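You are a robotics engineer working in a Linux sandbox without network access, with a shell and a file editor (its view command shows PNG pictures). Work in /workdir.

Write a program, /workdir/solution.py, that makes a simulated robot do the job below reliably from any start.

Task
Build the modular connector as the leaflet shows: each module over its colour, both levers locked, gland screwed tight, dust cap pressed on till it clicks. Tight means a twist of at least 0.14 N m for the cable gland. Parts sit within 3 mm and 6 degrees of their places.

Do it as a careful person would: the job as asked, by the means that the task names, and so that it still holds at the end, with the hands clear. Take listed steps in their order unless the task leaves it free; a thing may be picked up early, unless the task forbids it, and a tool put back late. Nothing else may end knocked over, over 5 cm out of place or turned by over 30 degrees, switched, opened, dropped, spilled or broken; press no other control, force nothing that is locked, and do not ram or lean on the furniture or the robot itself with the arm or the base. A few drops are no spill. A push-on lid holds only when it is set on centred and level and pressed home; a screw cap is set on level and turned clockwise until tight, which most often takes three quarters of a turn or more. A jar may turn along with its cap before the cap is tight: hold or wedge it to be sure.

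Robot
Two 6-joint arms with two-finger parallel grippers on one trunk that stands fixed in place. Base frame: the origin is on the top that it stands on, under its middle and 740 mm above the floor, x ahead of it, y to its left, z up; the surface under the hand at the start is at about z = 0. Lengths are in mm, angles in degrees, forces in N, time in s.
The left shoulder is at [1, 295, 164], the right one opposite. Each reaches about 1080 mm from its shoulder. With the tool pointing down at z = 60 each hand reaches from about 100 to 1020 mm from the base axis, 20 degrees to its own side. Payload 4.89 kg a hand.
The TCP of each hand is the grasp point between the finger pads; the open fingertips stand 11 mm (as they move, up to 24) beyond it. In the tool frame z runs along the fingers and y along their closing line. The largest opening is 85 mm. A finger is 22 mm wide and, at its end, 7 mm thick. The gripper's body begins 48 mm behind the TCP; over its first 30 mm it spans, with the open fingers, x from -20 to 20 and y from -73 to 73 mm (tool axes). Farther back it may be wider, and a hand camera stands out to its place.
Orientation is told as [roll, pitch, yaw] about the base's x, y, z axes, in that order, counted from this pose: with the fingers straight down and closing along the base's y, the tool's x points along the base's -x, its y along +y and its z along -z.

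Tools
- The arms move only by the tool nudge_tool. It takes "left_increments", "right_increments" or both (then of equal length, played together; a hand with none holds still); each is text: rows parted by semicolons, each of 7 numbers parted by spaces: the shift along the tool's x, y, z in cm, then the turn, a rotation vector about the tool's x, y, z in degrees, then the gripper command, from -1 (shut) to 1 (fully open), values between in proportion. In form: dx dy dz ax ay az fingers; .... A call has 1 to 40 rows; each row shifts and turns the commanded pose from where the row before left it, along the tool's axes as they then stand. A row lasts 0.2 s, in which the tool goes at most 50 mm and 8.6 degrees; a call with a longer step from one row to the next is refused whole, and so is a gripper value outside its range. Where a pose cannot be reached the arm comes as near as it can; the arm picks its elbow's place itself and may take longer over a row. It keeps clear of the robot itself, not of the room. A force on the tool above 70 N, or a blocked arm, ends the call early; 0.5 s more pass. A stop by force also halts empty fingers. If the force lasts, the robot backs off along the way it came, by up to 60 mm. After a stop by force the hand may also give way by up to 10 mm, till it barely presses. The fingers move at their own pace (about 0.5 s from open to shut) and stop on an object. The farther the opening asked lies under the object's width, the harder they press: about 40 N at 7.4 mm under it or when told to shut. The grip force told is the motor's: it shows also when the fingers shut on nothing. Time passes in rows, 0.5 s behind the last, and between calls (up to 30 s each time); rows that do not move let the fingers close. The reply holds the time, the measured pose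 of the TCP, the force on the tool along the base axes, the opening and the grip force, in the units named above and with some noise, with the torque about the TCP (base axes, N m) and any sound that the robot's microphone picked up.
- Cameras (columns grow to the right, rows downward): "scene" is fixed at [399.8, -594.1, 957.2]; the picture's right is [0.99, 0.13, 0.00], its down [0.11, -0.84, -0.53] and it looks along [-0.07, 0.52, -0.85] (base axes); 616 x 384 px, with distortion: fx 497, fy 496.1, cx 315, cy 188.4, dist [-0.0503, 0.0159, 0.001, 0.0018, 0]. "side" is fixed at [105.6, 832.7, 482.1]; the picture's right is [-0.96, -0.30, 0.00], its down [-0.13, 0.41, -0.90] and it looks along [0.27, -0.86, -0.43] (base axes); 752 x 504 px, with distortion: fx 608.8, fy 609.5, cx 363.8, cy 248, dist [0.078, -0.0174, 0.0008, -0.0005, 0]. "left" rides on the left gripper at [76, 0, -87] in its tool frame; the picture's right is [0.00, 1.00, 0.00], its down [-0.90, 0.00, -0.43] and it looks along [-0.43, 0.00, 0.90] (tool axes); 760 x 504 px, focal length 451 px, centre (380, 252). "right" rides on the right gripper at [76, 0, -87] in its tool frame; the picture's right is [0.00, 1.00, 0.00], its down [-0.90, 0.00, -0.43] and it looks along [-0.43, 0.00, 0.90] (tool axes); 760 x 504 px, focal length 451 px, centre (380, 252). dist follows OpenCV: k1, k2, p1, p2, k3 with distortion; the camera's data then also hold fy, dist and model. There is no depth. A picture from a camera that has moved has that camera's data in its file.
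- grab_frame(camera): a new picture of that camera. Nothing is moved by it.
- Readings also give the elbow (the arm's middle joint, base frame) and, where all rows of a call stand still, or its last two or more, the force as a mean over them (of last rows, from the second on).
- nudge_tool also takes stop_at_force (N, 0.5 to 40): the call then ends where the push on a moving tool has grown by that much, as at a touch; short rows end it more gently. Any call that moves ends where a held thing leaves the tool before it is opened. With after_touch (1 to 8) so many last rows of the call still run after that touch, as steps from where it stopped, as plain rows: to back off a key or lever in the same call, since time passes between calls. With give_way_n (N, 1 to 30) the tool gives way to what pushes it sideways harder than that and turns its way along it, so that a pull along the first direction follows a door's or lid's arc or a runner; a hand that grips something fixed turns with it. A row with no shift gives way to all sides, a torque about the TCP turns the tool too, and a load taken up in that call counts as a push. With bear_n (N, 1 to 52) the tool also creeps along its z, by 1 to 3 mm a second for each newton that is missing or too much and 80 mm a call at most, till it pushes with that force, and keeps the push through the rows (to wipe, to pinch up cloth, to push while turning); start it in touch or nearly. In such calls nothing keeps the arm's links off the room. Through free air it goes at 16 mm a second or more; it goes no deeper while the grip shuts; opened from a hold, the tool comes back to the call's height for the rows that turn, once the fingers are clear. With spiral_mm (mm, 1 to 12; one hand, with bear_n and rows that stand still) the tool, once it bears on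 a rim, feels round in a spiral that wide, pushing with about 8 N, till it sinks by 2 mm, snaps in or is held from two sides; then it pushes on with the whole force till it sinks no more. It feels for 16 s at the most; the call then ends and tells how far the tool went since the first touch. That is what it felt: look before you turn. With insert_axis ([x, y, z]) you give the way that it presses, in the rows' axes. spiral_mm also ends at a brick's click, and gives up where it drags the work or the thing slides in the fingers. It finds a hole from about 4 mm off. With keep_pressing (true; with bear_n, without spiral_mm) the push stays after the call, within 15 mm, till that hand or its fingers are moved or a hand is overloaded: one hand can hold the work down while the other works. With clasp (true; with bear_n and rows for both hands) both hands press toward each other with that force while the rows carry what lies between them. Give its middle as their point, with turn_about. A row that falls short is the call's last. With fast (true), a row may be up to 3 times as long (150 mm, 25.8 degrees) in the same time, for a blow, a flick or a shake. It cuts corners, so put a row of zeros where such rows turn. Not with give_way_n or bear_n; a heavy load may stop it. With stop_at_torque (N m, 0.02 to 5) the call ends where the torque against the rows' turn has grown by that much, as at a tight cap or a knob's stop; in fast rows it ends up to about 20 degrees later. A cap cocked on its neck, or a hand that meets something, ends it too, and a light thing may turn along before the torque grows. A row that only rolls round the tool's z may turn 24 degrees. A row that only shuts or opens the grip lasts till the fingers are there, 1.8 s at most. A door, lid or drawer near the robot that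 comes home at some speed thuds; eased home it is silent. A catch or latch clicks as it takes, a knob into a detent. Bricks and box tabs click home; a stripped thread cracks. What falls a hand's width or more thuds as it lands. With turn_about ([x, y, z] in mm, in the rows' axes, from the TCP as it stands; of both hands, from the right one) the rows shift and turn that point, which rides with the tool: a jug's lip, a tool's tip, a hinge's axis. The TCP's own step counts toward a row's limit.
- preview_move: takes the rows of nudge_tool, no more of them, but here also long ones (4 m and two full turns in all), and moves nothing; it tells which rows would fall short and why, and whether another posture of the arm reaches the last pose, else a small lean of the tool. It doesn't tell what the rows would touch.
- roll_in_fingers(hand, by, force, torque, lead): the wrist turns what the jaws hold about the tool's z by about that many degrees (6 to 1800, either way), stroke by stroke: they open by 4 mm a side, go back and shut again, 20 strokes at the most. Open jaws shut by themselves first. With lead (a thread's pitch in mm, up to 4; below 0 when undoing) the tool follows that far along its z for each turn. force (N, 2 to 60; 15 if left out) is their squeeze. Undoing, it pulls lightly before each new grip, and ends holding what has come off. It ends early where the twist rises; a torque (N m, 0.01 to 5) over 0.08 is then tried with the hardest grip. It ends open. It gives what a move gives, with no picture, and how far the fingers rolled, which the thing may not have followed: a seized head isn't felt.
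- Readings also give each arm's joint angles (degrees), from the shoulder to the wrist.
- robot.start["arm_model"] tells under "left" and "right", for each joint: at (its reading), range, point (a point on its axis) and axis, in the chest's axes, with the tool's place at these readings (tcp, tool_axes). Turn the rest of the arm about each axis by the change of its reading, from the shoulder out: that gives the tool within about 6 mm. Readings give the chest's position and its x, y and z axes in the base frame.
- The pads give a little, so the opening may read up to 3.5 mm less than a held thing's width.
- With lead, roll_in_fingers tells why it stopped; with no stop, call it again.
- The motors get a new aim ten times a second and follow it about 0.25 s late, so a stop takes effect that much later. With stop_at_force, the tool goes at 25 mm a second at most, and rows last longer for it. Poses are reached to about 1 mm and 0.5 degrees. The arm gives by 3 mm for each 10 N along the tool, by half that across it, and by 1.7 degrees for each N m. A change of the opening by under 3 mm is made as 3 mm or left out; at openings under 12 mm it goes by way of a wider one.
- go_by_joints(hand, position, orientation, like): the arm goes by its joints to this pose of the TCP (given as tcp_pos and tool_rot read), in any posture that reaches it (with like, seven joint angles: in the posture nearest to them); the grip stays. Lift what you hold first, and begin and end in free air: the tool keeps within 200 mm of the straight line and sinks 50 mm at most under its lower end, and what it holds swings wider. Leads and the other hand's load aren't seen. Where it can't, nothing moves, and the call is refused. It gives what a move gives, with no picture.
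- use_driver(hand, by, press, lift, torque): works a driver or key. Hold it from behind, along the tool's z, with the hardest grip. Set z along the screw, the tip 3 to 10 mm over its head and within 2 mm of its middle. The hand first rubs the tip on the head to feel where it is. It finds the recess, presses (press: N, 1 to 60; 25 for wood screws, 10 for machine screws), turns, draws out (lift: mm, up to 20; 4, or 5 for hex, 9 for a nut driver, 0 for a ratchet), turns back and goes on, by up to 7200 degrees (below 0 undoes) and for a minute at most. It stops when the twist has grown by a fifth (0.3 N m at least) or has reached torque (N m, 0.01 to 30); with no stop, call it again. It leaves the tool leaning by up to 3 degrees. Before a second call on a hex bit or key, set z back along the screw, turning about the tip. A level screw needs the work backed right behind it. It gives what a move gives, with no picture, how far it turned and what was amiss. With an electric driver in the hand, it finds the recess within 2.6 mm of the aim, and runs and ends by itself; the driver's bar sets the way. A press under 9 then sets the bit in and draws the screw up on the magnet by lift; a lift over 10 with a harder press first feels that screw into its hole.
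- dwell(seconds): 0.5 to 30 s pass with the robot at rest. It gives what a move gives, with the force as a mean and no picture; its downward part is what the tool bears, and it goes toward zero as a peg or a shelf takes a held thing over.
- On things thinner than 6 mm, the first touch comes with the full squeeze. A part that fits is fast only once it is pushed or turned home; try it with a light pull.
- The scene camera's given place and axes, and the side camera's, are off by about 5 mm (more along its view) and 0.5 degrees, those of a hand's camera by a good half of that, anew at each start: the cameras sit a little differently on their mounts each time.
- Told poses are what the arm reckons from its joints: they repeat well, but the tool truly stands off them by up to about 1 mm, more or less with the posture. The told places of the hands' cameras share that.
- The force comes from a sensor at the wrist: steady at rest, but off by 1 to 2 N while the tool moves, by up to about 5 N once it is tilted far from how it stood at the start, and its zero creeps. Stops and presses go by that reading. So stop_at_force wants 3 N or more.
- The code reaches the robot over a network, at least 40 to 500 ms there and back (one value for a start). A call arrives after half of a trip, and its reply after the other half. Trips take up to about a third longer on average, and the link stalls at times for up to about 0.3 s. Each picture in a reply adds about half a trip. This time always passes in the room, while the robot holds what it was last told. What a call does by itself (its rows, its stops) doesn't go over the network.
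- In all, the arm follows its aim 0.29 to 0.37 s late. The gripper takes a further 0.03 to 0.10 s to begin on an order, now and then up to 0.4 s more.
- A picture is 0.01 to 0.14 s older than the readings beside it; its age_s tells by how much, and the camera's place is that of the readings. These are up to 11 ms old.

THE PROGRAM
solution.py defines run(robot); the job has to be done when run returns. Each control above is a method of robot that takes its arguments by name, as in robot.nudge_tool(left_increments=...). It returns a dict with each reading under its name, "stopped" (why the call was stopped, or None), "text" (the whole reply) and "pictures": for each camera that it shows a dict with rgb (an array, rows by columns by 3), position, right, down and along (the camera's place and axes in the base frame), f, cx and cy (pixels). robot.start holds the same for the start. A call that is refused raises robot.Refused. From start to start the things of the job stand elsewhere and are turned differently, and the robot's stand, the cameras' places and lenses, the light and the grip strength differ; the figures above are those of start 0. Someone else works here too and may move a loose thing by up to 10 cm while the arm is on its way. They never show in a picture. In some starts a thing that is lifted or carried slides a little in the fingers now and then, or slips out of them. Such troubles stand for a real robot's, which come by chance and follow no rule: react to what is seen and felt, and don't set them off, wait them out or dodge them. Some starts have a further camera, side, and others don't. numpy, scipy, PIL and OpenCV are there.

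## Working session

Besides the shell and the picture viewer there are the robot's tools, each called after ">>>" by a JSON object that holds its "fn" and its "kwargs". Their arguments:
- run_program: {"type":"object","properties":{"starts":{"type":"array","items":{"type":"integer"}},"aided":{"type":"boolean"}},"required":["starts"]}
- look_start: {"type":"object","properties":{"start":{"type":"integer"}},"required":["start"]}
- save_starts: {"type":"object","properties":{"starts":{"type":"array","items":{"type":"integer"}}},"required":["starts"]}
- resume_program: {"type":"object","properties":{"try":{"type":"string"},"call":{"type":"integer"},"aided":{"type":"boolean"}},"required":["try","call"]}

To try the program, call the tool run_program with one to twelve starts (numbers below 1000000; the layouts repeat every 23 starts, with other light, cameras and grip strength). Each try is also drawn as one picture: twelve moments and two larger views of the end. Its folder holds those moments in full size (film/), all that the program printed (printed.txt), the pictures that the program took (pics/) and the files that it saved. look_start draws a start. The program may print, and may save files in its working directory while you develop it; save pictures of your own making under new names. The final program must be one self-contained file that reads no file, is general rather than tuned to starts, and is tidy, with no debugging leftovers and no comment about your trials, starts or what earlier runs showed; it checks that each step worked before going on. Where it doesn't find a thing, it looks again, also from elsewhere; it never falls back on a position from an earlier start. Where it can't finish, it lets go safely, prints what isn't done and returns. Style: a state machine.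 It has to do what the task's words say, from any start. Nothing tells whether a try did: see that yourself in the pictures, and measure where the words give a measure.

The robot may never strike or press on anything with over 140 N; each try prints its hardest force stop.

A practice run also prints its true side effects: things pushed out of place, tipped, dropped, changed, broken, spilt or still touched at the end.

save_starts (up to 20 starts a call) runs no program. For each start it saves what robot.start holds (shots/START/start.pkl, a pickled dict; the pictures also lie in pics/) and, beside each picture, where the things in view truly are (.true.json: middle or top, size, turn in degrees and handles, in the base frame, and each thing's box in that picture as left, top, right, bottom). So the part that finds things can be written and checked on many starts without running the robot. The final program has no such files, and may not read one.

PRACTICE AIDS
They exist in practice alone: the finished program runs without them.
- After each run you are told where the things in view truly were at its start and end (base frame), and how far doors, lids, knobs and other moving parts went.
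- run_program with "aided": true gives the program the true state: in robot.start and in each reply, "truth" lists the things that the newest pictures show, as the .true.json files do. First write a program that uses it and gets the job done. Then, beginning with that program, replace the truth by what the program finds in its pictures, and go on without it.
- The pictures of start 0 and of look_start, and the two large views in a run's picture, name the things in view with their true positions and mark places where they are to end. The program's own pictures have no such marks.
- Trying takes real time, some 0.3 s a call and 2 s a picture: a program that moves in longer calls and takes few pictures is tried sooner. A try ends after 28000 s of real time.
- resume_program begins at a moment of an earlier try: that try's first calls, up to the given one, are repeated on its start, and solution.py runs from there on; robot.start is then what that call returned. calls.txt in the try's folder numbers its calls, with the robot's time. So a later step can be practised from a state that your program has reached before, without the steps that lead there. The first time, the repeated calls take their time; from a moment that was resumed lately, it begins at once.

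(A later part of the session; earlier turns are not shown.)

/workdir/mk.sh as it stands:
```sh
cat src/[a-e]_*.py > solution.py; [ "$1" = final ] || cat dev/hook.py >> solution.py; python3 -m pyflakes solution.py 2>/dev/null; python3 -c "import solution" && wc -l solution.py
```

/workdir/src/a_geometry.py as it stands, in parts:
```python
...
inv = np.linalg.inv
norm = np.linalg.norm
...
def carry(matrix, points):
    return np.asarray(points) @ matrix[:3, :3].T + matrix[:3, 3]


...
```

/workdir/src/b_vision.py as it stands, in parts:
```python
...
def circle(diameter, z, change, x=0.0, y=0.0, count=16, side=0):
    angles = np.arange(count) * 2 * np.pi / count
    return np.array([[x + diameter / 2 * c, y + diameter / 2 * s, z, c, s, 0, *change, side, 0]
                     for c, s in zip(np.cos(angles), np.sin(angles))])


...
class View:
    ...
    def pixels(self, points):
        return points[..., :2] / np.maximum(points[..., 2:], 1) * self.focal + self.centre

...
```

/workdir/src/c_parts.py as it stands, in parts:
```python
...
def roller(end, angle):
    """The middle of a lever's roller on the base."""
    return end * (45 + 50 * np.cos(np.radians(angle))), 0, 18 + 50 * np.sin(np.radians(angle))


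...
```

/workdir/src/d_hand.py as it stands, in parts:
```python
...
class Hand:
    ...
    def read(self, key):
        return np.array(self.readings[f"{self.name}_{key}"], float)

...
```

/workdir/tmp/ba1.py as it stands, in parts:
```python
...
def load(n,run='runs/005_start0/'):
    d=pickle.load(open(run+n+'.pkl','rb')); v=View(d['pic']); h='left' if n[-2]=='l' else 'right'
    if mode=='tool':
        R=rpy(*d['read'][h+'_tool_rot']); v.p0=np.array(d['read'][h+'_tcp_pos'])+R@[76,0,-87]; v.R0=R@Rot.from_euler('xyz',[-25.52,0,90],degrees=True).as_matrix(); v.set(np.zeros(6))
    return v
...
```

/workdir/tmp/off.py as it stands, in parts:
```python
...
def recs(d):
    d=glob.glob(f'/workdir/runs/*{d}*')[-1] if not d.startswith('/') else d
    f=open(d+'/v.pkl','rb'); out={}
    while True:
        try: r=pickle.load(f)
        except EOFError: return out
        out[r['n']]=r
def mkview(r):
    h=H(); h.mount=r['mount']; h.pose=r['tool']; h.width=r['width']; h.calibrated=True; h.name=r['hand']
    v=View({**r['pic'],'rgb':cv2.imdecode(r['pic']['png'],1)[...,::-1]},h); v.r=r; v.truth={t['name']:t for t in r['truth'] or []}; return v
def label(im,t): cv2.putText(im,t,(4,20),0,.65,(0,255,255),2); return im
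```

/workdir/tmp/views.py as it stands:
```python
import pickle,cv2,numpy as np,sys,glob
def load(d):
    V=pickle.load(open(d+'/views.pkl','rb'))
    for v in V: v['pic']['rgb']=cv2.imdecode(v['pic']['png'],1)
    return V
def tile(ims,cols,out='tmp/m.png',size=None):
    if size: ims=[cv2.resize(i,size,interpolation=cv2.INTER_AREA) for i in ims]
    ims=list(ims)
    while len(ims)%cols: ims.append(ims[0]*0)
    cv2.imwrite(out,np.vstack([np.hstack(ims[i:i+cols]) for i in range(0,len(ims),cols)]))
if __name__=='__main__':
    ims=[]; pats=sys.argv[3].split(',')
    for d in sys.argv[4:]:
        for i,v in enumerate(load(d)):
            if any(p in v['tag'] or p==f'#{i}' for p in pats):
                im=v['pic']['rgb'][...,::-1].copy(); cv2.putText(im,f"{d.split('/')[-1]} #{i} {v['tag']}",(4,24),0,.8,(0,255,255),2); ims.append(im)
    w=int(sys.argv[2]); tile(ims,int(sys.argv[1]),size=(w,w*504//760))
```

View /workdir/tmp/m.png

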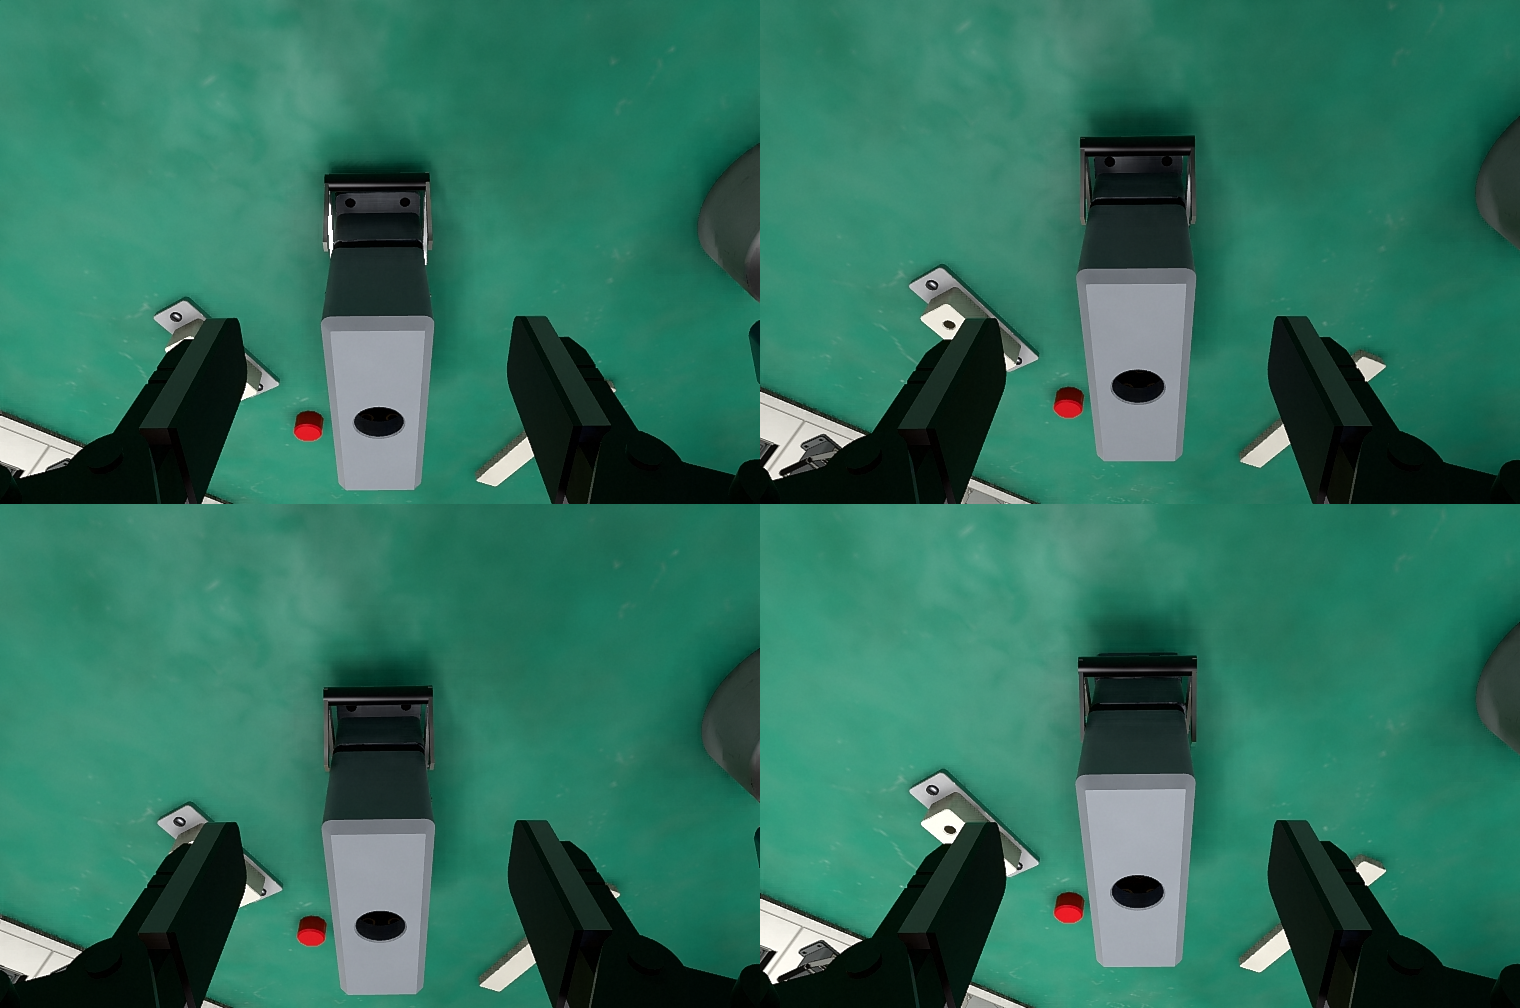

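View /workdir/runs/058_start230/film.png

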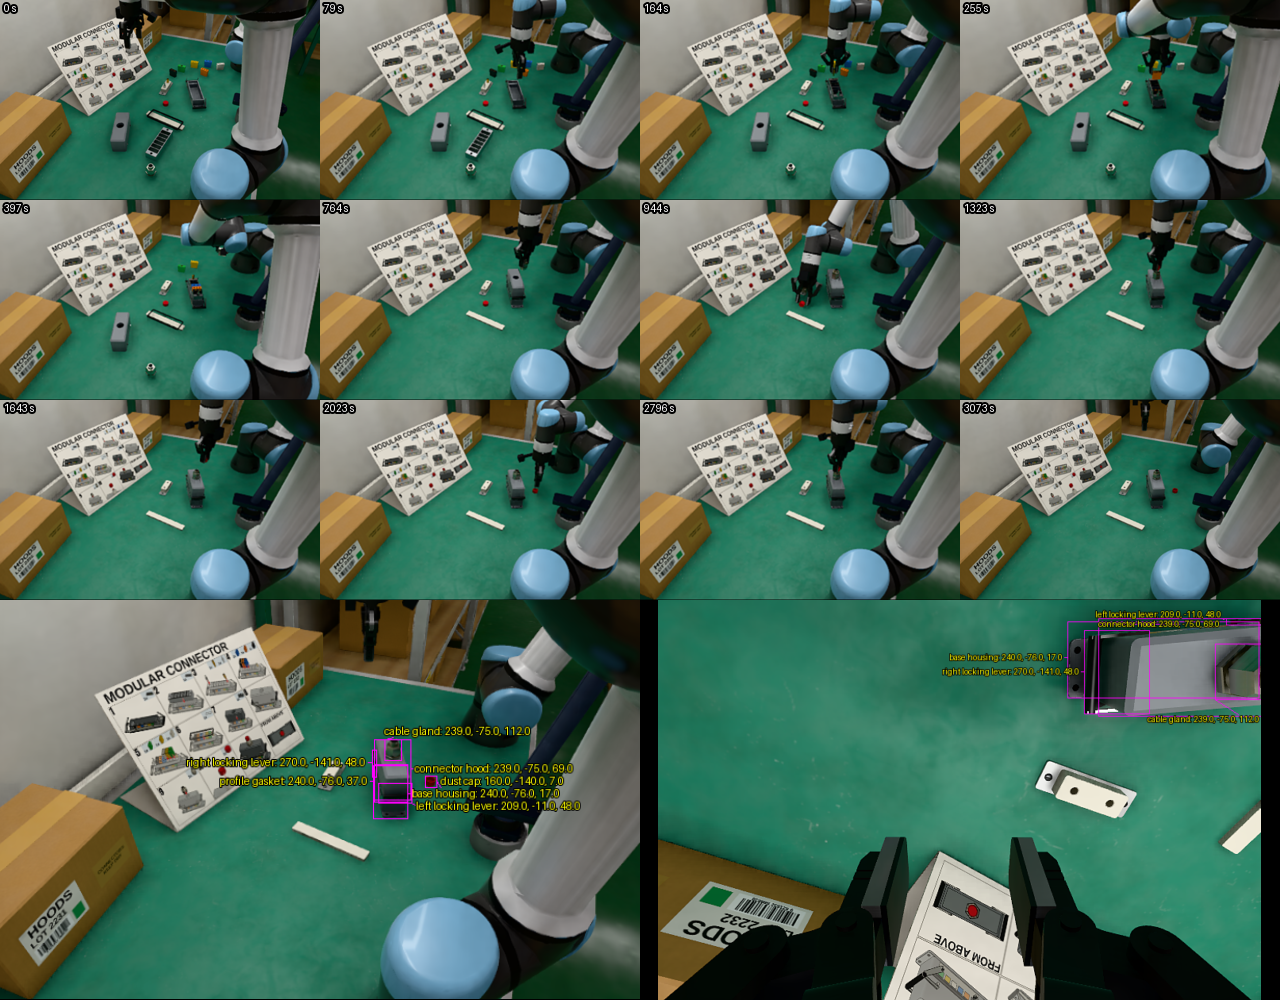

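```bash
cd /workdir && ls runs/058_start230/pics/*.png | xargs -n1 basename | sed 's/.png//; s/_right/r/; s/_left/l/' | sort -n | tr '\n' ' '; cat tmp/off.py; cat tmp/res.py; cat tmp/lg.py
```

```text
000_scene 000_side 000l 000r 008r 013r 017r 021r 026r 030r 035r 040r 044r 049r 053r 058r 063r 067r 069r 074r 079r 090r 094r 097r 101r 106r 127r 129r 134r 138r 149r 158l 162l 166l 171l 175l 180l 185l 187l 191l 196l 206l 210l 212l 216l 221l 229l 234l 236l 241l 245l 261l 285l 287l 302l 306l 310l 315l 319l 323l 328l 332l 336l 380r 384r 388r 413l 415l 419l 424l 432l 436l 438l 445l 450l 459l 463l 465l 471l 476l 485l 493r 495r 501r 505r 512r 517r 521r 524r 528r 532r 542r 550l 574l 582r 606r 613r 615r 620r 625r 670r 674r 678r 682r 686r 707r 711r 715r 733r 735r 741r 745r 750r 754r 758r 762r 765r 769r 777r 781r 785r 798r 801r 805r 812r 816r 820r 825r 828r 841r 843r 847r 851r 859r 862r 866r 871r 874r 878r 886r 889r 893r 898r 901r 905r 915r 919r 923r 932r 935r 949r 953r 957r 961r 965r 969r 974r 976r 983r 987r 993r 996r 1000r 1005r 1008r 1012r 1024r 1027r 1031r 1042r 1045r 1049r 1055r 1059r 1063r 1070r 1073r 1086r 1088r 1092r 1096r 1100r 1103r 1108r 1113r 1116r 1120r 1127r 1130r 1134r 1141r 1144r 1148r 1156r 1159r 1163r 1171r 1174r 1188r 1192r 1196r 1200r 1204r 1208r 1213r 1215r 1219r 1223r 1228r 1231r 1235r 1244r 1247r 1251r 1255r 1259r 1263r 1268r 1271r 1275r 1286r 1289r 1293r 1298r 1301r 1315r 1317r 1321r 1325r 1332r 1335r 1339r 1345r 1348r 1352r 1361r 1364r 1368r 1378r 1381r 1385r 1391r 1394r 1398r 1403r 1406r 1420r 1424r 1428r 1432r 1436r 1440r 1445r 1447r 1451r 1455r 1461r 1464r 1468r 1476r 1479r 1483r 1489r 1492r 1496r 1504r 1508r 1512r 1516r 1519r 1523r 1527r 1530r 1543r 1545r 1549r 1553r 1561r 1564r 1568r 1574r 1578r 1582r 1587r 1590r 1594r 1602r 1605r 1609r 1619r 1622r 1626r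 1632r 1635r 1650r 1654r 1658r 1662r 1666r 1670r 1674r 1676r 1682r 1686r 1692r 1695r 1699r 1705r 1708r 1712r 1717r 1720r 1724r 1730r 1734r 1738r 1744r 1747r 1751r 1756r 1759r 1772r 1774r 1781r 1785r 1791r 1794r 1798r 1808r 1811r 1815r 1824r 1827r 1831r 1840r 1843r 1847r 1851r 1854r 1858r 1862r 1865r import sys,glob,time; sys.path.insert(0,'/workdir/tmp')
from views import load,tile
for f in sorted(glob.glob('/workdir/src/[abc]_*.py')): exec(open(f).read())
np.set_printoptions(precision=2,suppress=True,linewidth=190)
DIRS=sorted(glob.glob('/workdir/runs/023_start*'))
class H: pass
def views(d):
    hands={n:H() for n in('left','right')}; out=[]
    for h in hands.values(): h.mount=CAMERA.copy(); h.calibrated=False
    for v in load(d):
        h=hands[v['hand']]; h.pose=v['tool']; h.width=v['width']; w=View(v['pic'],h); w.tag=v['tag']; w.truth={t['name']:t for t in v['truth']}; out.append(w)
    return out,hands
SH={'base housing':BASE,'module frame':FRAME,'profile gasket':GASKET,'connector hood':HOOD,'cable gland':GLAND,'dust cap':CAP,'guide bush':BUSH,
    **{n+' module':MODULES[c] for n,c in zip('power pin air signal control earth'.split(),MODULES)}}
def tp(t): return pose(*t['centre'][:2],t['foot_top_z'][0],rz=t['yaw'])
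def xyr(P): return np.array([P[0,3],P[1,3],yaw_of(P)])
def p6(P): return np.r_[P[:3,3],rotvec(P)]
def draw(v,shape,P,im=None,k=1,crop=None):
    im=cv2.resize(v.image[...,::-1].clip(0,255).astype(np.uint8),None,fx=k,fy=k,interpolation=cv2.INTER_CUBIC) if im is None else im
    pl=inv(v.camera)@P; e=moved(shape.edges,pl); ok=(-(e[:,POINT]*e[:,OUTWARD]).sum(1)*e[:,SIDE]>=0)&v.shows(e[:,POINT],pl@shape.solids)
    for p in v.pixels(e[ok,POINT]): cv2.circle(im,tuple(np.round(((p+.5)*k-.5)*16).astype(int)),16,(255,0,255),-1,cv2.LINE_AA,4)
    if crop:
        c=((v.pixels(e[:,POINT]).mean(0)+.5)*k); im=cv2.getRectSubPix(im,crop,tuple(map(float,np.round(c)+.5)))
    return im
import pickle
def recs(d):
    d=glob.glob(f'/workdir/runs/*{d}*')[-1] if not d.startswith('/') else d
    f=open(d+'/v.pkl','rb'); out={}
    while True:
        try: r=pickle.load(f)
        except EOFError: return out
        out[r['n']]=r
def mkview(r):
    h=H(); h.mount=r['mount']; h.pose=r['tool']; h.width=r['width']; h.calibrated=True; h.name=r['hand']
    v=View({**r['pic'],'rgb':cv2.imdecode(r['pic']['png'],1)[...,::-1]},h); v.r=r; v.truth={t['name']:t for t in r['truth'] or []}; return v
def label(im,t): cv2.putText(im,t,(4,20),0,.65,(0,255,255),2); return im
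# usage: res.py RUN pattern [nth] [extra.py] : builds solution.py to resume RUN at the entry of a state
import sys,glob,pickle,base64,os,re
d=glob.glob(f'/workdir/runs/*{sys.argv[1]}*')[-1]; f=open(d+'/s.pkl','rb'); S=[]
try:
    while 1: S.append(pickle.load(f))
except EOFError: pass
S=[s for s in S if re.search(sys.argv[2],f"{s[1]}:{s[2]['part']}")]; s=S[int(sys.argv[3]) if len(sys.argv)>3 else 0]
os.system('cd /workdir; sh mk.sh >/dev/null')
open('/workdir/solution.py','a').write(f"_RESUME={base64.b64encode(pickle.dumps(s))!r}\n"+(open(sys.argv[4]).read() if len(sys.argv)>4 else ''))
print(d.split('/')[-1],'call',s[0],s[1],s[2]['part'])
# usage: lg.py run from_pattern to_pattern [a|v]   compact log view
import sys,re,glob
d=glob.glob(f'/workdir/runs/*{sys.argv[1]}*')[-1]; L=open(d+'/log.txt').read().splitlines()
mode=sys.argv[4] if len(sys.argv)>4 else ''
a=next(i for i,l in enumerate(L) if re.search(sys.argv[2],l)); b=next((i for i,l in enumerate(L) if i>a and re.search(sys.argv[3],l)),len(L))
for i in range(a,b):
    l=L[i]; mv=l.startswith('     .')
    if mv and mode!='a' and not(('STOP' in l or 'EXTRA' in l or '{' in l or '{' in L[min(i+1,len(L)-1)]) and mode!='v'): continue
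    if mode!='a' and (l.startswith('STATE') and not re.search('search|recover|fetch|lever|tighten|press|finish',l) or l.startswith('   pic') and ('truth' not in l or mode!='t')): continue
    l=l.replace('seen/found/doubt','').replace("'stop_at_force'",'f').replace('stopped in row','row'); l=re.sub(r'\((right|left) hand\).*?(EXTRA|$)',r'\2',l)
    l=re.sub(r'(?<=[\[ ])-?0\. ',' 0 ',l); l=re.sub(r'\.0\b','',l); print(re.sub(r' +',' ',l).replace('[ ','[').replace(' ]',']')[:220])
```

```bash
cd /workdir && sh mk.sh && echo "_D['limit']=720" >> solution.py
```

```text
1837 solution.py
```

>>> {"fn": "run_program", "kwargs": {"starts": [224,230], "aided": true}}

```text
start 224: the program ran to its end; ended at 928 s after 635 calls; force stops 0; side effects: none; picture: runs/059_start224/film.png
truly, at the start (base frame, mm): base housing middle [248.0, -60.0, 17.0], turned -120.0 degrees; module frame middle [177.0, 290.0, 13.0], turned -76.0 degrees; guide pin middle [375.0, -60.0, 29.0], turned -90.0 degrees; guide bush middle [375.0, -100.0, 25.0], turned -90.0 degrees; power module middle [361.0, -184.0, 18.0], turned -94.0 degrees; pin module middle [255.0, -193.0, 18.0], turned -101.0 degrees; air module middle [424.0, -306.0, 18.0], turned -60.0 degrees; signal module middle [365.0, -304.0, 18.0], turned -104.0 degrees; control module middle [438.0, -231.0, 18.0], turned -123.0 degrees; earth module middle [368.0, -260.0, 18.0], turned -90.0 degrees; profile gasket middle [208.0, 146.0, 11.0], turned 32.0 degrees; connector hood middle [425.0, 263.0, 29.0], turned -74.0 degrees; cable gland middle [380.0, 406.0, 23.0], turned -75.0 degrees; dust cap middle [370.0, 25.0, 7.0], turned -78.0 degrees; parts carton middle [695.0, -420.0, 75.0], turned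 -92.0 degrees; leaflet middle [636.0, 47.0, 133.0], turned -74.0 degrees
truly, at the end (base frame, mm): base housing middle [250.0, -62.0, 17.0], turned -121.0 degrees; module frame middle [251.0, -61.0, 37.0], turned -121.0 degrees; guide pin middle [281.0, -11.0, 55.0], turned -121.0 degrees; guide bush middle [220.0, -112.0, 51.0], turned -121.0 degrees; power module middle [273.0, -25.0, 47.0], turned -121.0 degrees; pin module middle [264.0, -39.0, 47.0], turned -121.0 degrees; air module middle [255.0, -54.0, 47.0], turned -121.0 degrees; signal module middle [246.0, -69.0, 47.0], turned -121.0 degrees; control module middle [237.0, -84.0, 47.0], turned -121.0 degrees; earth module middle [228.0, -99.0, 47.0], turned -121.0 degrees; profile gasket middle [251.0, -61.0, 37.0], turned 59.0 degrees; connector hood middle [251.0, -61.0, 69.0], turned -121.0 degrees; cable gland middle [251.0, -61.0, 112.0], turned 178.0 degrees; dust cap middle [251.0, -61.0, 135.0], turned 175.0 degrees; right locking lever middle [208.0, -132.0, 33.0], turned to 25.5 degrees (shut 0.0, open 52.0); left locking lever middle [287.0, 0.0, 48.0], turned to 52.0 degrees (shut 0.0, open 52.0)
truly, parts that move: right locking lever turns from 0 (shut) to 52 (open) degrees: -0 at the start, -0 to 26.3 on the way, 25.5 at the end; left locking lever turns from 0 (shut) to 52 (open) degrees: -0 at the start, -0 to 52 on the way, 52 at the end
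The connector is built.

start 230: the program ran to its end; ended at 749 s after 543 calls; force stops 0; side effects: none; picture: runs/059_start230/film.png
truly, at the start (base frame, mm): base housing middle [238.0, -80.0, 17.0], turned -64.0 degrees; module frame middle [275.0, 238.0, 13.0], turned -96.0 degrees; guide pin middle [375.0, -60.0, 29.0], turned -90.0 degrees; guide bush middle [375.0, -100.0, 25.0], turned -90.0 degrees; power module middle [381.0, -190.0, 18.0], turned -110.0 degrees; pin module middle [240.0, -255.0, 18.0], turned -104.0 degrees; air module middle [242.0, -341.0, 18.0], turned -83.0 degrees; signal module middle [177.0, -339.0, 18.0], turned -58.0 degrees; control module middle [306.0, -308.0, 18.0], turned -86.0 degrees; earth module middle [355.0, -244.0, 18.0], turned -89.0 degrees; profile gasket middle [304.0, 118.0, 11.0], turned -10.0 degrees; connector hood middle [421.0, 249.0, 29.0], turned -68.0 degrees; cable gland middle [258.0, 354.0, 23.0], turned -65.0 degrees; dust cap middle [336.0, 26.0, 7.0], turned -87.0 degrees; leaflet middle [641.0, -18.0, 133.0], turned -103.0 degrees; parts carton middle [695.0, -420.0, 75.0], turned -92.0 degrees
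truly, at the end (base frame, mm): base housing middle [242.0, -78.0, 17.0], turned -63.0 degrees; module frame middle [242.0, -78.0, 37.0], turned -63.0 degrees; guide pin middle [216.0, -25.0, 55.0], turned -80.0 degrees; guide bush middle [269.0, -131.0, 51.0], turned -63.0 degrees; power module middle [223.0, -40.0, 47.0], turned -63.0 degrees; pin module middle [231.0, -54.0, 47.0], turned -63.0 degrees; air module middle [239.0, -71.0, 47.0], turned -63.0 degrees; signal module middle [246.0, -86.0, 47.0], turned -64.0 degrees; control module middle [254.0, -102.0, 47.0], turned -63.0 degrees; earth module middle [262.0, -117.0, 47.0], turned -63.0 degrees; profile gasket middle [243.0, -78.0, 37.0], turned -63.0 degrees; connector hood middle [242.0, -78.0, 69.0], turned -64.0 degrees; cable gland middle [242.0, -78.0, 112.0], turned -168.0 degrees; dust cap middle [242.0, -78.0, 135.0], turned 165.0 degrees; right locking lever middle [274.0, -142.0, 48.0], turned to 52.0 degrees (shut 0.0, open 52.0); left locking lever middle [210.0, -14.0, 48.0], turned to 52.0 degrees (shut 0.0, open 52.0)
truly, parts that move: right locking lever turns from 0 (shut) to 52 (open) degrees: -0 at the start, -0 to 52 on the way, 52 at the end; left locking lever turns from 0 (shut) to 52 (open) degrees: -0 at the start, -0 to 52 on the way, 52 at the end
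The connector is built.
```

```bash
cd /workdir && python3 tmp/lg.py 059_start224 'STATE lock_lever' 'STATE locate' a | grep -v "^ p \|STATE next" | cut -c1-200
```

```text
STATE lock_lever: call 428 t 586.7
 . 430 589.4 r [348.9,-229.3,260.4] [0,-0.4,20.2] [-1.3,0.4,0.3] T 0.01 w 85 0.1 
 . 431 592.4 l [350.2,229.8,260.1] [-0.2,-0.1,-19.8] [0.4,-0.1,0.6] T 0.02 w 84.6 0 
 . 434 596.9 l [315.3,57.3,169] [0.1,-14.8,-120.6] [-0.3,0.7,1] T 0.03 w 68.6 0 
 pic 87 call 435
 sight_base #87 d [0.16 -0.21 0 0 0 -0.1] at [246.74 -61.37 0 -120.32] [1. 0.68 0.16]
 sight_base #87 d [0.06 -0.21 0 0 0 -0.11] at [246.79 -61.28 0 -120.33] [1. 0.59 0.17]
 . 437 600.3 r [262.4,-36.5,134.2] [0,-11.6,59.5] [-1,-0.2,0.2] T 0 w 0 28.8 
 . 438 602.1 r [262.3,-34.9,124] [0,-11.6,59.4] [-1.2,-0.1,1.7] T 0 w 0 34.8 {f: 5} STOP row 6 
 . 439 604.1 r [262.7,-34.8,123.7] [0.2,-12.1,59.4] [-6.3,-5.6,40.9] T -0.01 w 0 35.1 {'bear_n': 40, 'keep_pressing': True, 'insert_axis': [0.20107792114596465, 1.3877787807814457e-17, 0.9795752495993
 . 440 605.7 l [301.8,34.5,72.9] [0,-15,-120.1] [-0.9,0.3,1.7] T 0.06 w 68.6 0.1 
 . 441 608.5 l [296.2,23.5,25.5] [0,-15,-120.6] [-1,0.3,1.2] T 0.05 w 68.6 0.1 {f: 10} 
 . 442 610.5 l [296.1,23.1,25.9] [-0.1,-15,-120.6] [-4.2,1.3,4.7] T 0.05 w 56.9 44 
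 . 443 612.1 l [296.4,23.5,35.3] [-0.4,-14.3,-120.4] [-0.1,4.4,-10.2] T 0.09 w 56.9 44.4 {f: 30} 
 . 444 613.7 l [295.9,22.3,43.9] [-0.4,-14.2,-120.3] [2.3,5.8,-9.9] T 0.11 w 56.9 44.5 {f: 30} 
 . 445 615.3 l [295.1,20.8,48.6] [-0.3,-14,-120.4] [1.8,9.2,-8.9] T 0.09 w 56.9 44.1 {f: 30} 
 . 446 616.9 l [294,18.5,54.5] [-0.3,-14.1,-120.4] [1.8,9,-7.9] T 0.05 w 56.9 44.3 {f: 30} 
 . 447 618.5 l [292.8,16.4,58.9] [-0.3,-14.1,-120.5] [2,9.5,-6.5] T 0.04 w 56.9 43.9 {f: 30} 
 . 448 620.1 l [290.2,12.3,65.1] [-0.4,-14.4,-120.4] [-1,6.8,-0.7] T 0.08 w 56.9 44.2 {f: 30} 
 . 449 621.7 l [289.8,10.9,66.7] [-0.3,-14.2,-120.4] [1.7,8.1,-2.8] T 0.05 w 56.9 43.6 {f: 30} 
 . 450 623.2 l [289.6,10.5,66.9] [-0.3,-14.1,-120.5] [6.5,15.6,-8.3] T 0.02 w 56.9 43.6 {f: 30} 
 . 451 624.9 l [289.4,10.1,66.9] [-0.3,-14.1,-120.4] [9.2,16.9,-11.6] T -0.01 w 56.9 44.9 {f: 30} 
 . 452 625.9 l [289.5,10.2,66.8] [-0.3,-14.6,-120.4] [-1.3,2.4,-0.3] T 0.05 w 56.9 44.6 
 . 453 627.2 l [289.5,10.3,66.9] [0,-15,-120.5] [-0.5,1,1.7] T 0.03 w 69 0 
 . 454 629.1 r [256,-45.9,166.7] [0.1,-12.2,59.4] [-0.7,-0.1,-0.4] T -0.02 w 0 29.5 
 . 456 631.8 r [350.6,-228.9,260.8] [0,0,20.1] [-0.7,0.4,-0.7] T 0 w 84.6 0.1 
 . 457 633.6 l [303.7,34.3,172.9] [0,-15.1,-120.5] [-0.9,0.6,1.2] T 0.03 w 69 0.1 
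 pic 88 call 458
 sight_base #88 d [-0.62 0.46 0 0 0 -0.14] at [247.44 -61.07 0 -120.46] [1. 0.69 0.14]
 sight_base #88 d [-0.69 0.46 0 0 0 -0.15] at [247.48 -61. 0 -120.47] [1. 0.58 0.14]
STATE lock_lever: call 458 t 633.6
 . 460 635.5 r [350.5,-230.4,259.3] [-0.1,0,20] [-0.9,0.5,-0.2] T 0.03 w 84.6 0 
 . 462 639.7 l [350.7,230.3,260.2] [0,0.1,-20.1] [0,-0.1,0.6] T 0 w 69 0 
 . 473 643.8 r [186,-165.1,174.2] [-0.1,-8.8,59.5] [0.2,0.1,-0.1] T 0.02 w 68.6 0 
 pic 89 call 474
 sight_base #89 d [-0.42 0.04 0 0 0 0.06] at [247.69 -60.73 0 -120.4] [1. 0.7 0.13]
 sight_base #89 d [-0.36 0.03 0 0 0 0.05] at [247.66 -60.77 0 -120.41] [1. 0.59 0.14]
 . 476 648.9 l [235.2,-83,135] [0.1,-18.2,-120.4] [-0.7,0.4,1.9] T 0.06 w 0 36.6 
 . 477 650.8 l [233.9,-85.4,123.6] [0.1,-18.2,-120.4] [-0.8,1.2,2.8] T 0.06 w 0 36.5 {f: 5} STOP row 6 
 . 478 652.8 l [234.3,-85.6,123.2] [0.3,-18.2,-120.5] [-7.2,3.6,38.8] T 0.04 w 0 34.2 {'bear_n': 40, 'keep_pressing': True, 'insert_axis': [0.3123349185122325, -0.0016580131683365806, 0.94997060463484
 . 479 654.2 r [199.3,-142.8,109.2] [-0.1,-8.7,59.5] [-0.2,0,0] T 0.01 w 68.6 0.3 
 . 480 656.9 r [204.1,-134.6,60.7] [0.2,-9.2,59.5] [-0.4,0.7,0.7] T 0 w 68.6 0.1 {f: 10} 
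 . 481 659 r [204.9,-135.3,61.6] [-0.1,-9.3,59.5] [2,-0.1,2.3] T -0.27 w 56.6 44.6 
 . 482 660.5 r [205,-135.3,61.6] [-0.1,-9.3,59.5] [-0.4,-3.2,0.5] T -0.25 w 56.6 44.8 {f: 30} 
 . 483 662.1 r [205.3,-134.7,62] [-0.1,-8.4,59.5] [-1.1,-6.6,-5.6] T -0.24 w 56.6 45 {f: 30} 
 . 484 663.7 r [207,-131.8,65.1] [-0.2,-8.4,59.7] [0.7,-8.1,-6.3] T -0.14 w 56.6 44.7 {f: 30} 
 . 485 665.3 r [208.4,-129.4,67.7] [-0.1,-8.5,59.7] [0.5,-7.5,-6.8] T -0.01 w 56.6 45.1 {f: 30} 
 . 486 666.9 r [209.2,-128.3,68.6] [0,-8.5,59.6] [-1.5,-7.1,-5.9] T -0.04 w 56.6 44.9 {f: 30} 
 . 487 667.9 r [208.7,-129.3,67.9] [0,-9.9,59.6] [3.7,4.5,1.6] T -0.04 w 56.6 45.3 
 . 488 669.7 r [208.7,-129.3,68] [0,-9.9,59.6] [-0.6,-0.1,-0.5] T 0 w 69.4 0.1 
 . 489 671.5 l [242.8,-68.8,164.9] [0.2,-17.9,-120.4] [-0.6,0.8,1.5] T 0.03 w 0 36.1 
 . 491 675.9 l [349.9,229.2,259.7] [0.1,0.2,-20.1] [0.4,-0.4,0.6] T 0 w 85 0.1 
 . 492 677.6 r [199,-145.8,176.5] [0,-9.9,59.6] [-0.7,0.6,-0.3] T -0.01 w 69.4 0 
 pic 90 call 493
 sight_base #90 d [-0.14 1.28 0 0 0 -0.12] at [248.86 -61.25 0 -120.52] [1. 0.69 0.12]
 sight_base #90 d [-0.08 1.28 0 0 0 -0.11] at [248.83 -61.3 0 -120.51] [1. 0.52 0.12]
SETBACK lock_lever: Setback('a lever is not locked')
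STATE recover: call 493 t 677.6
 . 494 679.3 r [199.2,-145.7,176.4] [0,-9.9,59.6] [-0.4,0.8,-0.3] T 0 w 81.5 0.1 
 . 495 680.5 l [349.9,229.3,259.7] [0.1,0.2,-20.1] [0.1,-0.4,0.5] T 0 w 85 0 
 . 496 682.1 l [349.5,229.5,305.1] [0.1,0.2,-20.1] [0.4,-0.1,0.1] T -0.01 w 85 0.2 
 . 498 683.8 l [350.5,229.8,259.7] [-0.2,-0.2,-20.1] [-0.4,0,0.5] T 0.02 w 85 0.1 
 . 499 685.2 r [196.2,-149.5,205.5] [0,-9.9,59.6] [-0.4,0.4,-0.7] T 0 w 81.5 0 
 . 500 686.2 r [196.2,-149.4,206.1] [0,-9.9,59.6] [-0.1,0.4,-0.7] T -0.01 w 81.5 0 
 . 502 687.7 l [350.4,229.7,259.6] [0.2,0,-19.6] [-0.2,0.1,0.7] T 0.02 w 85 0 
 . 503 690.7 l [226.8,106.9,621] [0.2,-0.1,-40.3] [0,0.2,0.6] T -0.02 w 85 0.1 
STATE lock_lever: call 503 t 690.7
 . 505 693.2 r [351,-230.6,259.3] [-0.1,0.1,20] [-0.7,1,0] T 0.01 w 81.5 0 
 . 506 696.2 l [348.7,229.5,260.2] [-0.1,-0.1,-20] [0.4,-0.2,0.4] T 0.01 w 85 0.1 
 . 517 700.2 r [187.8,-164.6,173.9] [0,-9.1,59.5] [-0.4,0.4,0.4] T 0 w 69.4 0.1 
 pic 91 call 518
 sight_base #91 d [-0.72 0.01 0 0 0 0.06] at [249.23 -60.63 0 -120.46] [1. 0.7 0.14]
 sight_base #91 d [-0.66 0 0 0 0 0.04] at [249.2 -60.68 0 -120.48] [1. 0.58 0.14]
 . 520 705.4 l [236.6,-82.2,134.3] [-0.5,-18.1,-120.2] [-0.6,0.9,1.8] T 0.04 w 0 29.4 
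 . 521 707.4 l [234.5,-84.9,123.7] [0,-17.8,-120.3] [-0.5,1.1,3] T 0.05 w 0 29.5 {f: 5} STOP row 7 
 . 522 709.3 l [235.2,-85.3,123.2] [0.4,-18.2,-120.6] [-7.5,6.2,39.3] T 0.22 w 0 34.7 {'bear_n': 40, 'keep_pressing': True, 'insert_axis': [0.3056953049631057, 2.7755575615628914e-17, 0.95212939274213
 . 523 710.7 r [200.8,-142.6,109.7] [0,-9,59.4] [-0.6,0.3,0.7] T 0.02 w 69.4 0.1 
 . 524 713.5 r [205.7,-135.2,60.1] [0,-9,59.9] [-0.8,0.1,0.2] T 0.02 w 69.4 0 {f: 10} 
 . 525 715.6 r [206,-135.5,60.5] [0,-8.9,59.9] [-0.7,-4.8,3.4] T 0.03 w 56.6 44.8 
 . 526 717.1 r [206.1,-135.4,60.5] [0,-8.9,59.9] [-0.1,-4.3,0.7] T 0.02 w 56.6 44.2 {f: 30} 
 . 527 718.7 r [206.4,-134.1,61.8] [-0.1,-8.1,59.8] [-0.3,-7.4,-5.2] T -0.01 w 56.6 44.8 {f: 30} 
 . 528 720.3 r [208.1,-131.7,64.8] [-0.1,-8.1,59.8] [-1.1,-7.4,-6.8] T -0.1 w 56.6 44.8 {f: 30} 
 . 529 721.9 r [209.5,-129.4,66.9] [-0.1,-8.1,59.8] [-0.1,-7.4,-6.9] T -0.08 w 56.6 44.8 {f: 30} 
 . 530 723.5 r [210,-128.8,67.2] [0,-8.1,59.8] [-0.2,-7.5,-6.9] T -0.08 w 56.6 44.9 {f: 30} 
 . 531 724.5 r [209.7,-129.3,66.9] [-0.1,-9.2,59.8] [6,2.9,-0.3] T -0.11 w 56.6 44.7 
 . 532 726.3 r [209.7,-129.3,66.9] [-0.1,-9.3,59.8] [-0.5,0.4,-0.4] T 0.02 w 69.4 0 
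 . 533 727.9 l [244.1,-68.3,164.8] [0.2,-18,-120.9] [-0.8,1,1.3] T 0.03 w 0 29.3 
 . 535 732.2 l [348.7,230.7,260.2] [0,0.1,-19.8] [0.2,-0.2,0.1] T -0.02 w 85 0 
 . 536 734 r [200.3,-144.4,175.8] [0,-9.4,59.8] [-0.5,0.8,0.1] T 0 w 69.4 0 
 pic 92 call 537
 sight_base #92 d [0.4 1.36 0 0 0 0.05] at [250.2 -61.66 0 -120.41] [1. 0.71 0.12]
 sight_base #92 d [0.44 1.36 0 0 0 0.05] at [250.18 -61.7 0 -120.41] [1. 0.59 0.12]
```

```bash
cd /workdir && cat > tmp/lev1.py <<'EOF'
exec(open('/workdir/tmp/off.py').read())
import os,re
out=[]
for d in sorted(glob.glob('/workdir/runs/0[345]*')):
    if not os.path.exists(d+'/v.pkl') or 'lock_lever' not in open(d+'/log.txt').read(): continue
    R=recs(d); k=0
    for n,r in R.items():
        if r['tag'] and r['tag'].startswith('lock_lever') and n+1 in R:
            r['base']=R[n+1]['base']; r['run']=d[-12:]; r['k']=k; k+=1; out.append(r)
pickle.dump(out,open('/workdir/tmp/lev.pkl','wb')); print(len(out)); import collections; print(collections.Counter(r['run'][:4] for r in out))
EOF
python3 tmp/lev1.py
python3 - <<'EOF'
import glob,re,numpy as np
rows=[]
for d in sorted(glob.glob('/workdir/runs/0[45]*')):
    try: L=open(d+'/log.txt').read().split('STATE ')
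    except: continue
    for b in L:
        if b.startswith('lock_lever'):
            F=[(np.linalg.norm(eval(l.split()[6])),'STOP' in l) for l in b.splitlines() if "'stop_at_force': 30" in l]
            if F: rows.append((round(F[-1][0]),len(F),round(max(f for f,_ in F[:-2]) if len(F)>2 else 0),F[-1][1],d[-12:]))
rows.sort(); print(len(rows)); print(rows[:25]); print(rows[-5:]); import collections; print(collections.Counter(r[1] for r in rows), max(r[2] for r in rows))
EOF
```

```text
260
Counter({'053_': 48, '/043': 44, '049_': 40, '/037': 37, '/030': 28, '/032': 27, '/045': 12, '059_': 10, '/041': 4, '045_': 4, '050_': 4, '/039': 2})
83
[(9, 5, 10, False, '059_start224'), (10, 5, 10, False, '059_start224'), (12, 9, 10, False, '/043_start81'), (13, 9, 13, False, '059_start230'), (16, 9, 13, False, '049_start207'), (17, 9, 12, False, '/043_start81'), (17, 9, 13, False, '/043_start76'), (18, 9, 11, False, '/043_start76'), (18, 9, 12, False, '049_start203'), (18, 9, 14, False, '/043_start75'), (19, 9, 10, False, '/043_start77'), (19, 9, 10, False, '049_start207'), (19, 9, 12, False, '053_start220'), (19, 9, 14, False, '053_start212'), (19, 9, 15, False, '053_start215'), (19, 9, 15, False, '059_start230'), (20, 8, 9, False, '/045_start96'), (20, 8, 9, False, '053_start214'), (20, 8, 11, False, '/043_start82'), (20, 8, 11, False, '049_start208'), (20, 8, 12, False, '049_start206'), (20, 8, 13, False, '053_start220'), (20, 9, 10, False, '/045_start87'), (20, 9, 10, False, '053_start216'), (20, 9, 12, False, '/043_start80')]
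[(25, 8, 13, False, '053_start221'), (25, 8, 15, False, '/045_start94'), (26, 8, 13, False, '049_start200'), (27, 8, 15, False, '053_start216'), (28, 8, 13, False, '/043_start77')]
Counter({9: 50, 8: 30, 5: 2, 7: 1}) 17
```

```bash
cd /workdir && cat > tmp/lev2.py <<'EOF'
exec(open('/workdir/tmp/off.py').read())
D=pickle.load(open('/workdir/tmp/lev.pkl','rb'))
def end_of(r): return 1 if carry(inv(r['base']),r['tool'][:3,3])[0]>0 else -1
def crop(r,marks=(-6,20,46)):
    v=mkview(r); e=end_of(r); k=4
    c=v.pixels(carry(inv(v.camera)@r['base'],roller(e,25)))
    M=np.array([[k,0,260-k*c[0]],[0,k,150-k*c[1]]]); im=cv2.warpAffine((255*(v.image[...,::-1].clip(0,255)/255)**.7).astype(np.uint8),M,(520,300),flags=cv2.INTER_CUBIC)
    for a in marks:
        for y in(-27,27,-32,32):
            p=v.pixels(carry(inv(v.camera)@r['base'],np.add(roller(e,a),(0,y,0))))*k+M[:,2]; cv2.circle(im,tuple(p.round().astype(int)),2,(255,0,255),-1)
    return label(im,f"{r['run']} {r['k']}")
if __name__=='__main__':
    S=[r for r in D if r['run']=='059_start224']+[r for r in D if r['run']=='053_start215']+[r for r in D if r['run']=='053_start220'][:2]
    out=[crop(r) for r in S]
    cv2.imwrite('/workdir/tmp/m.png',np.vstack([np.hstack(out[i:i+3]) for i in range(0,12,3)]))
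EOF
python3 tmp/lev2.py
```

```text
(no output)
```

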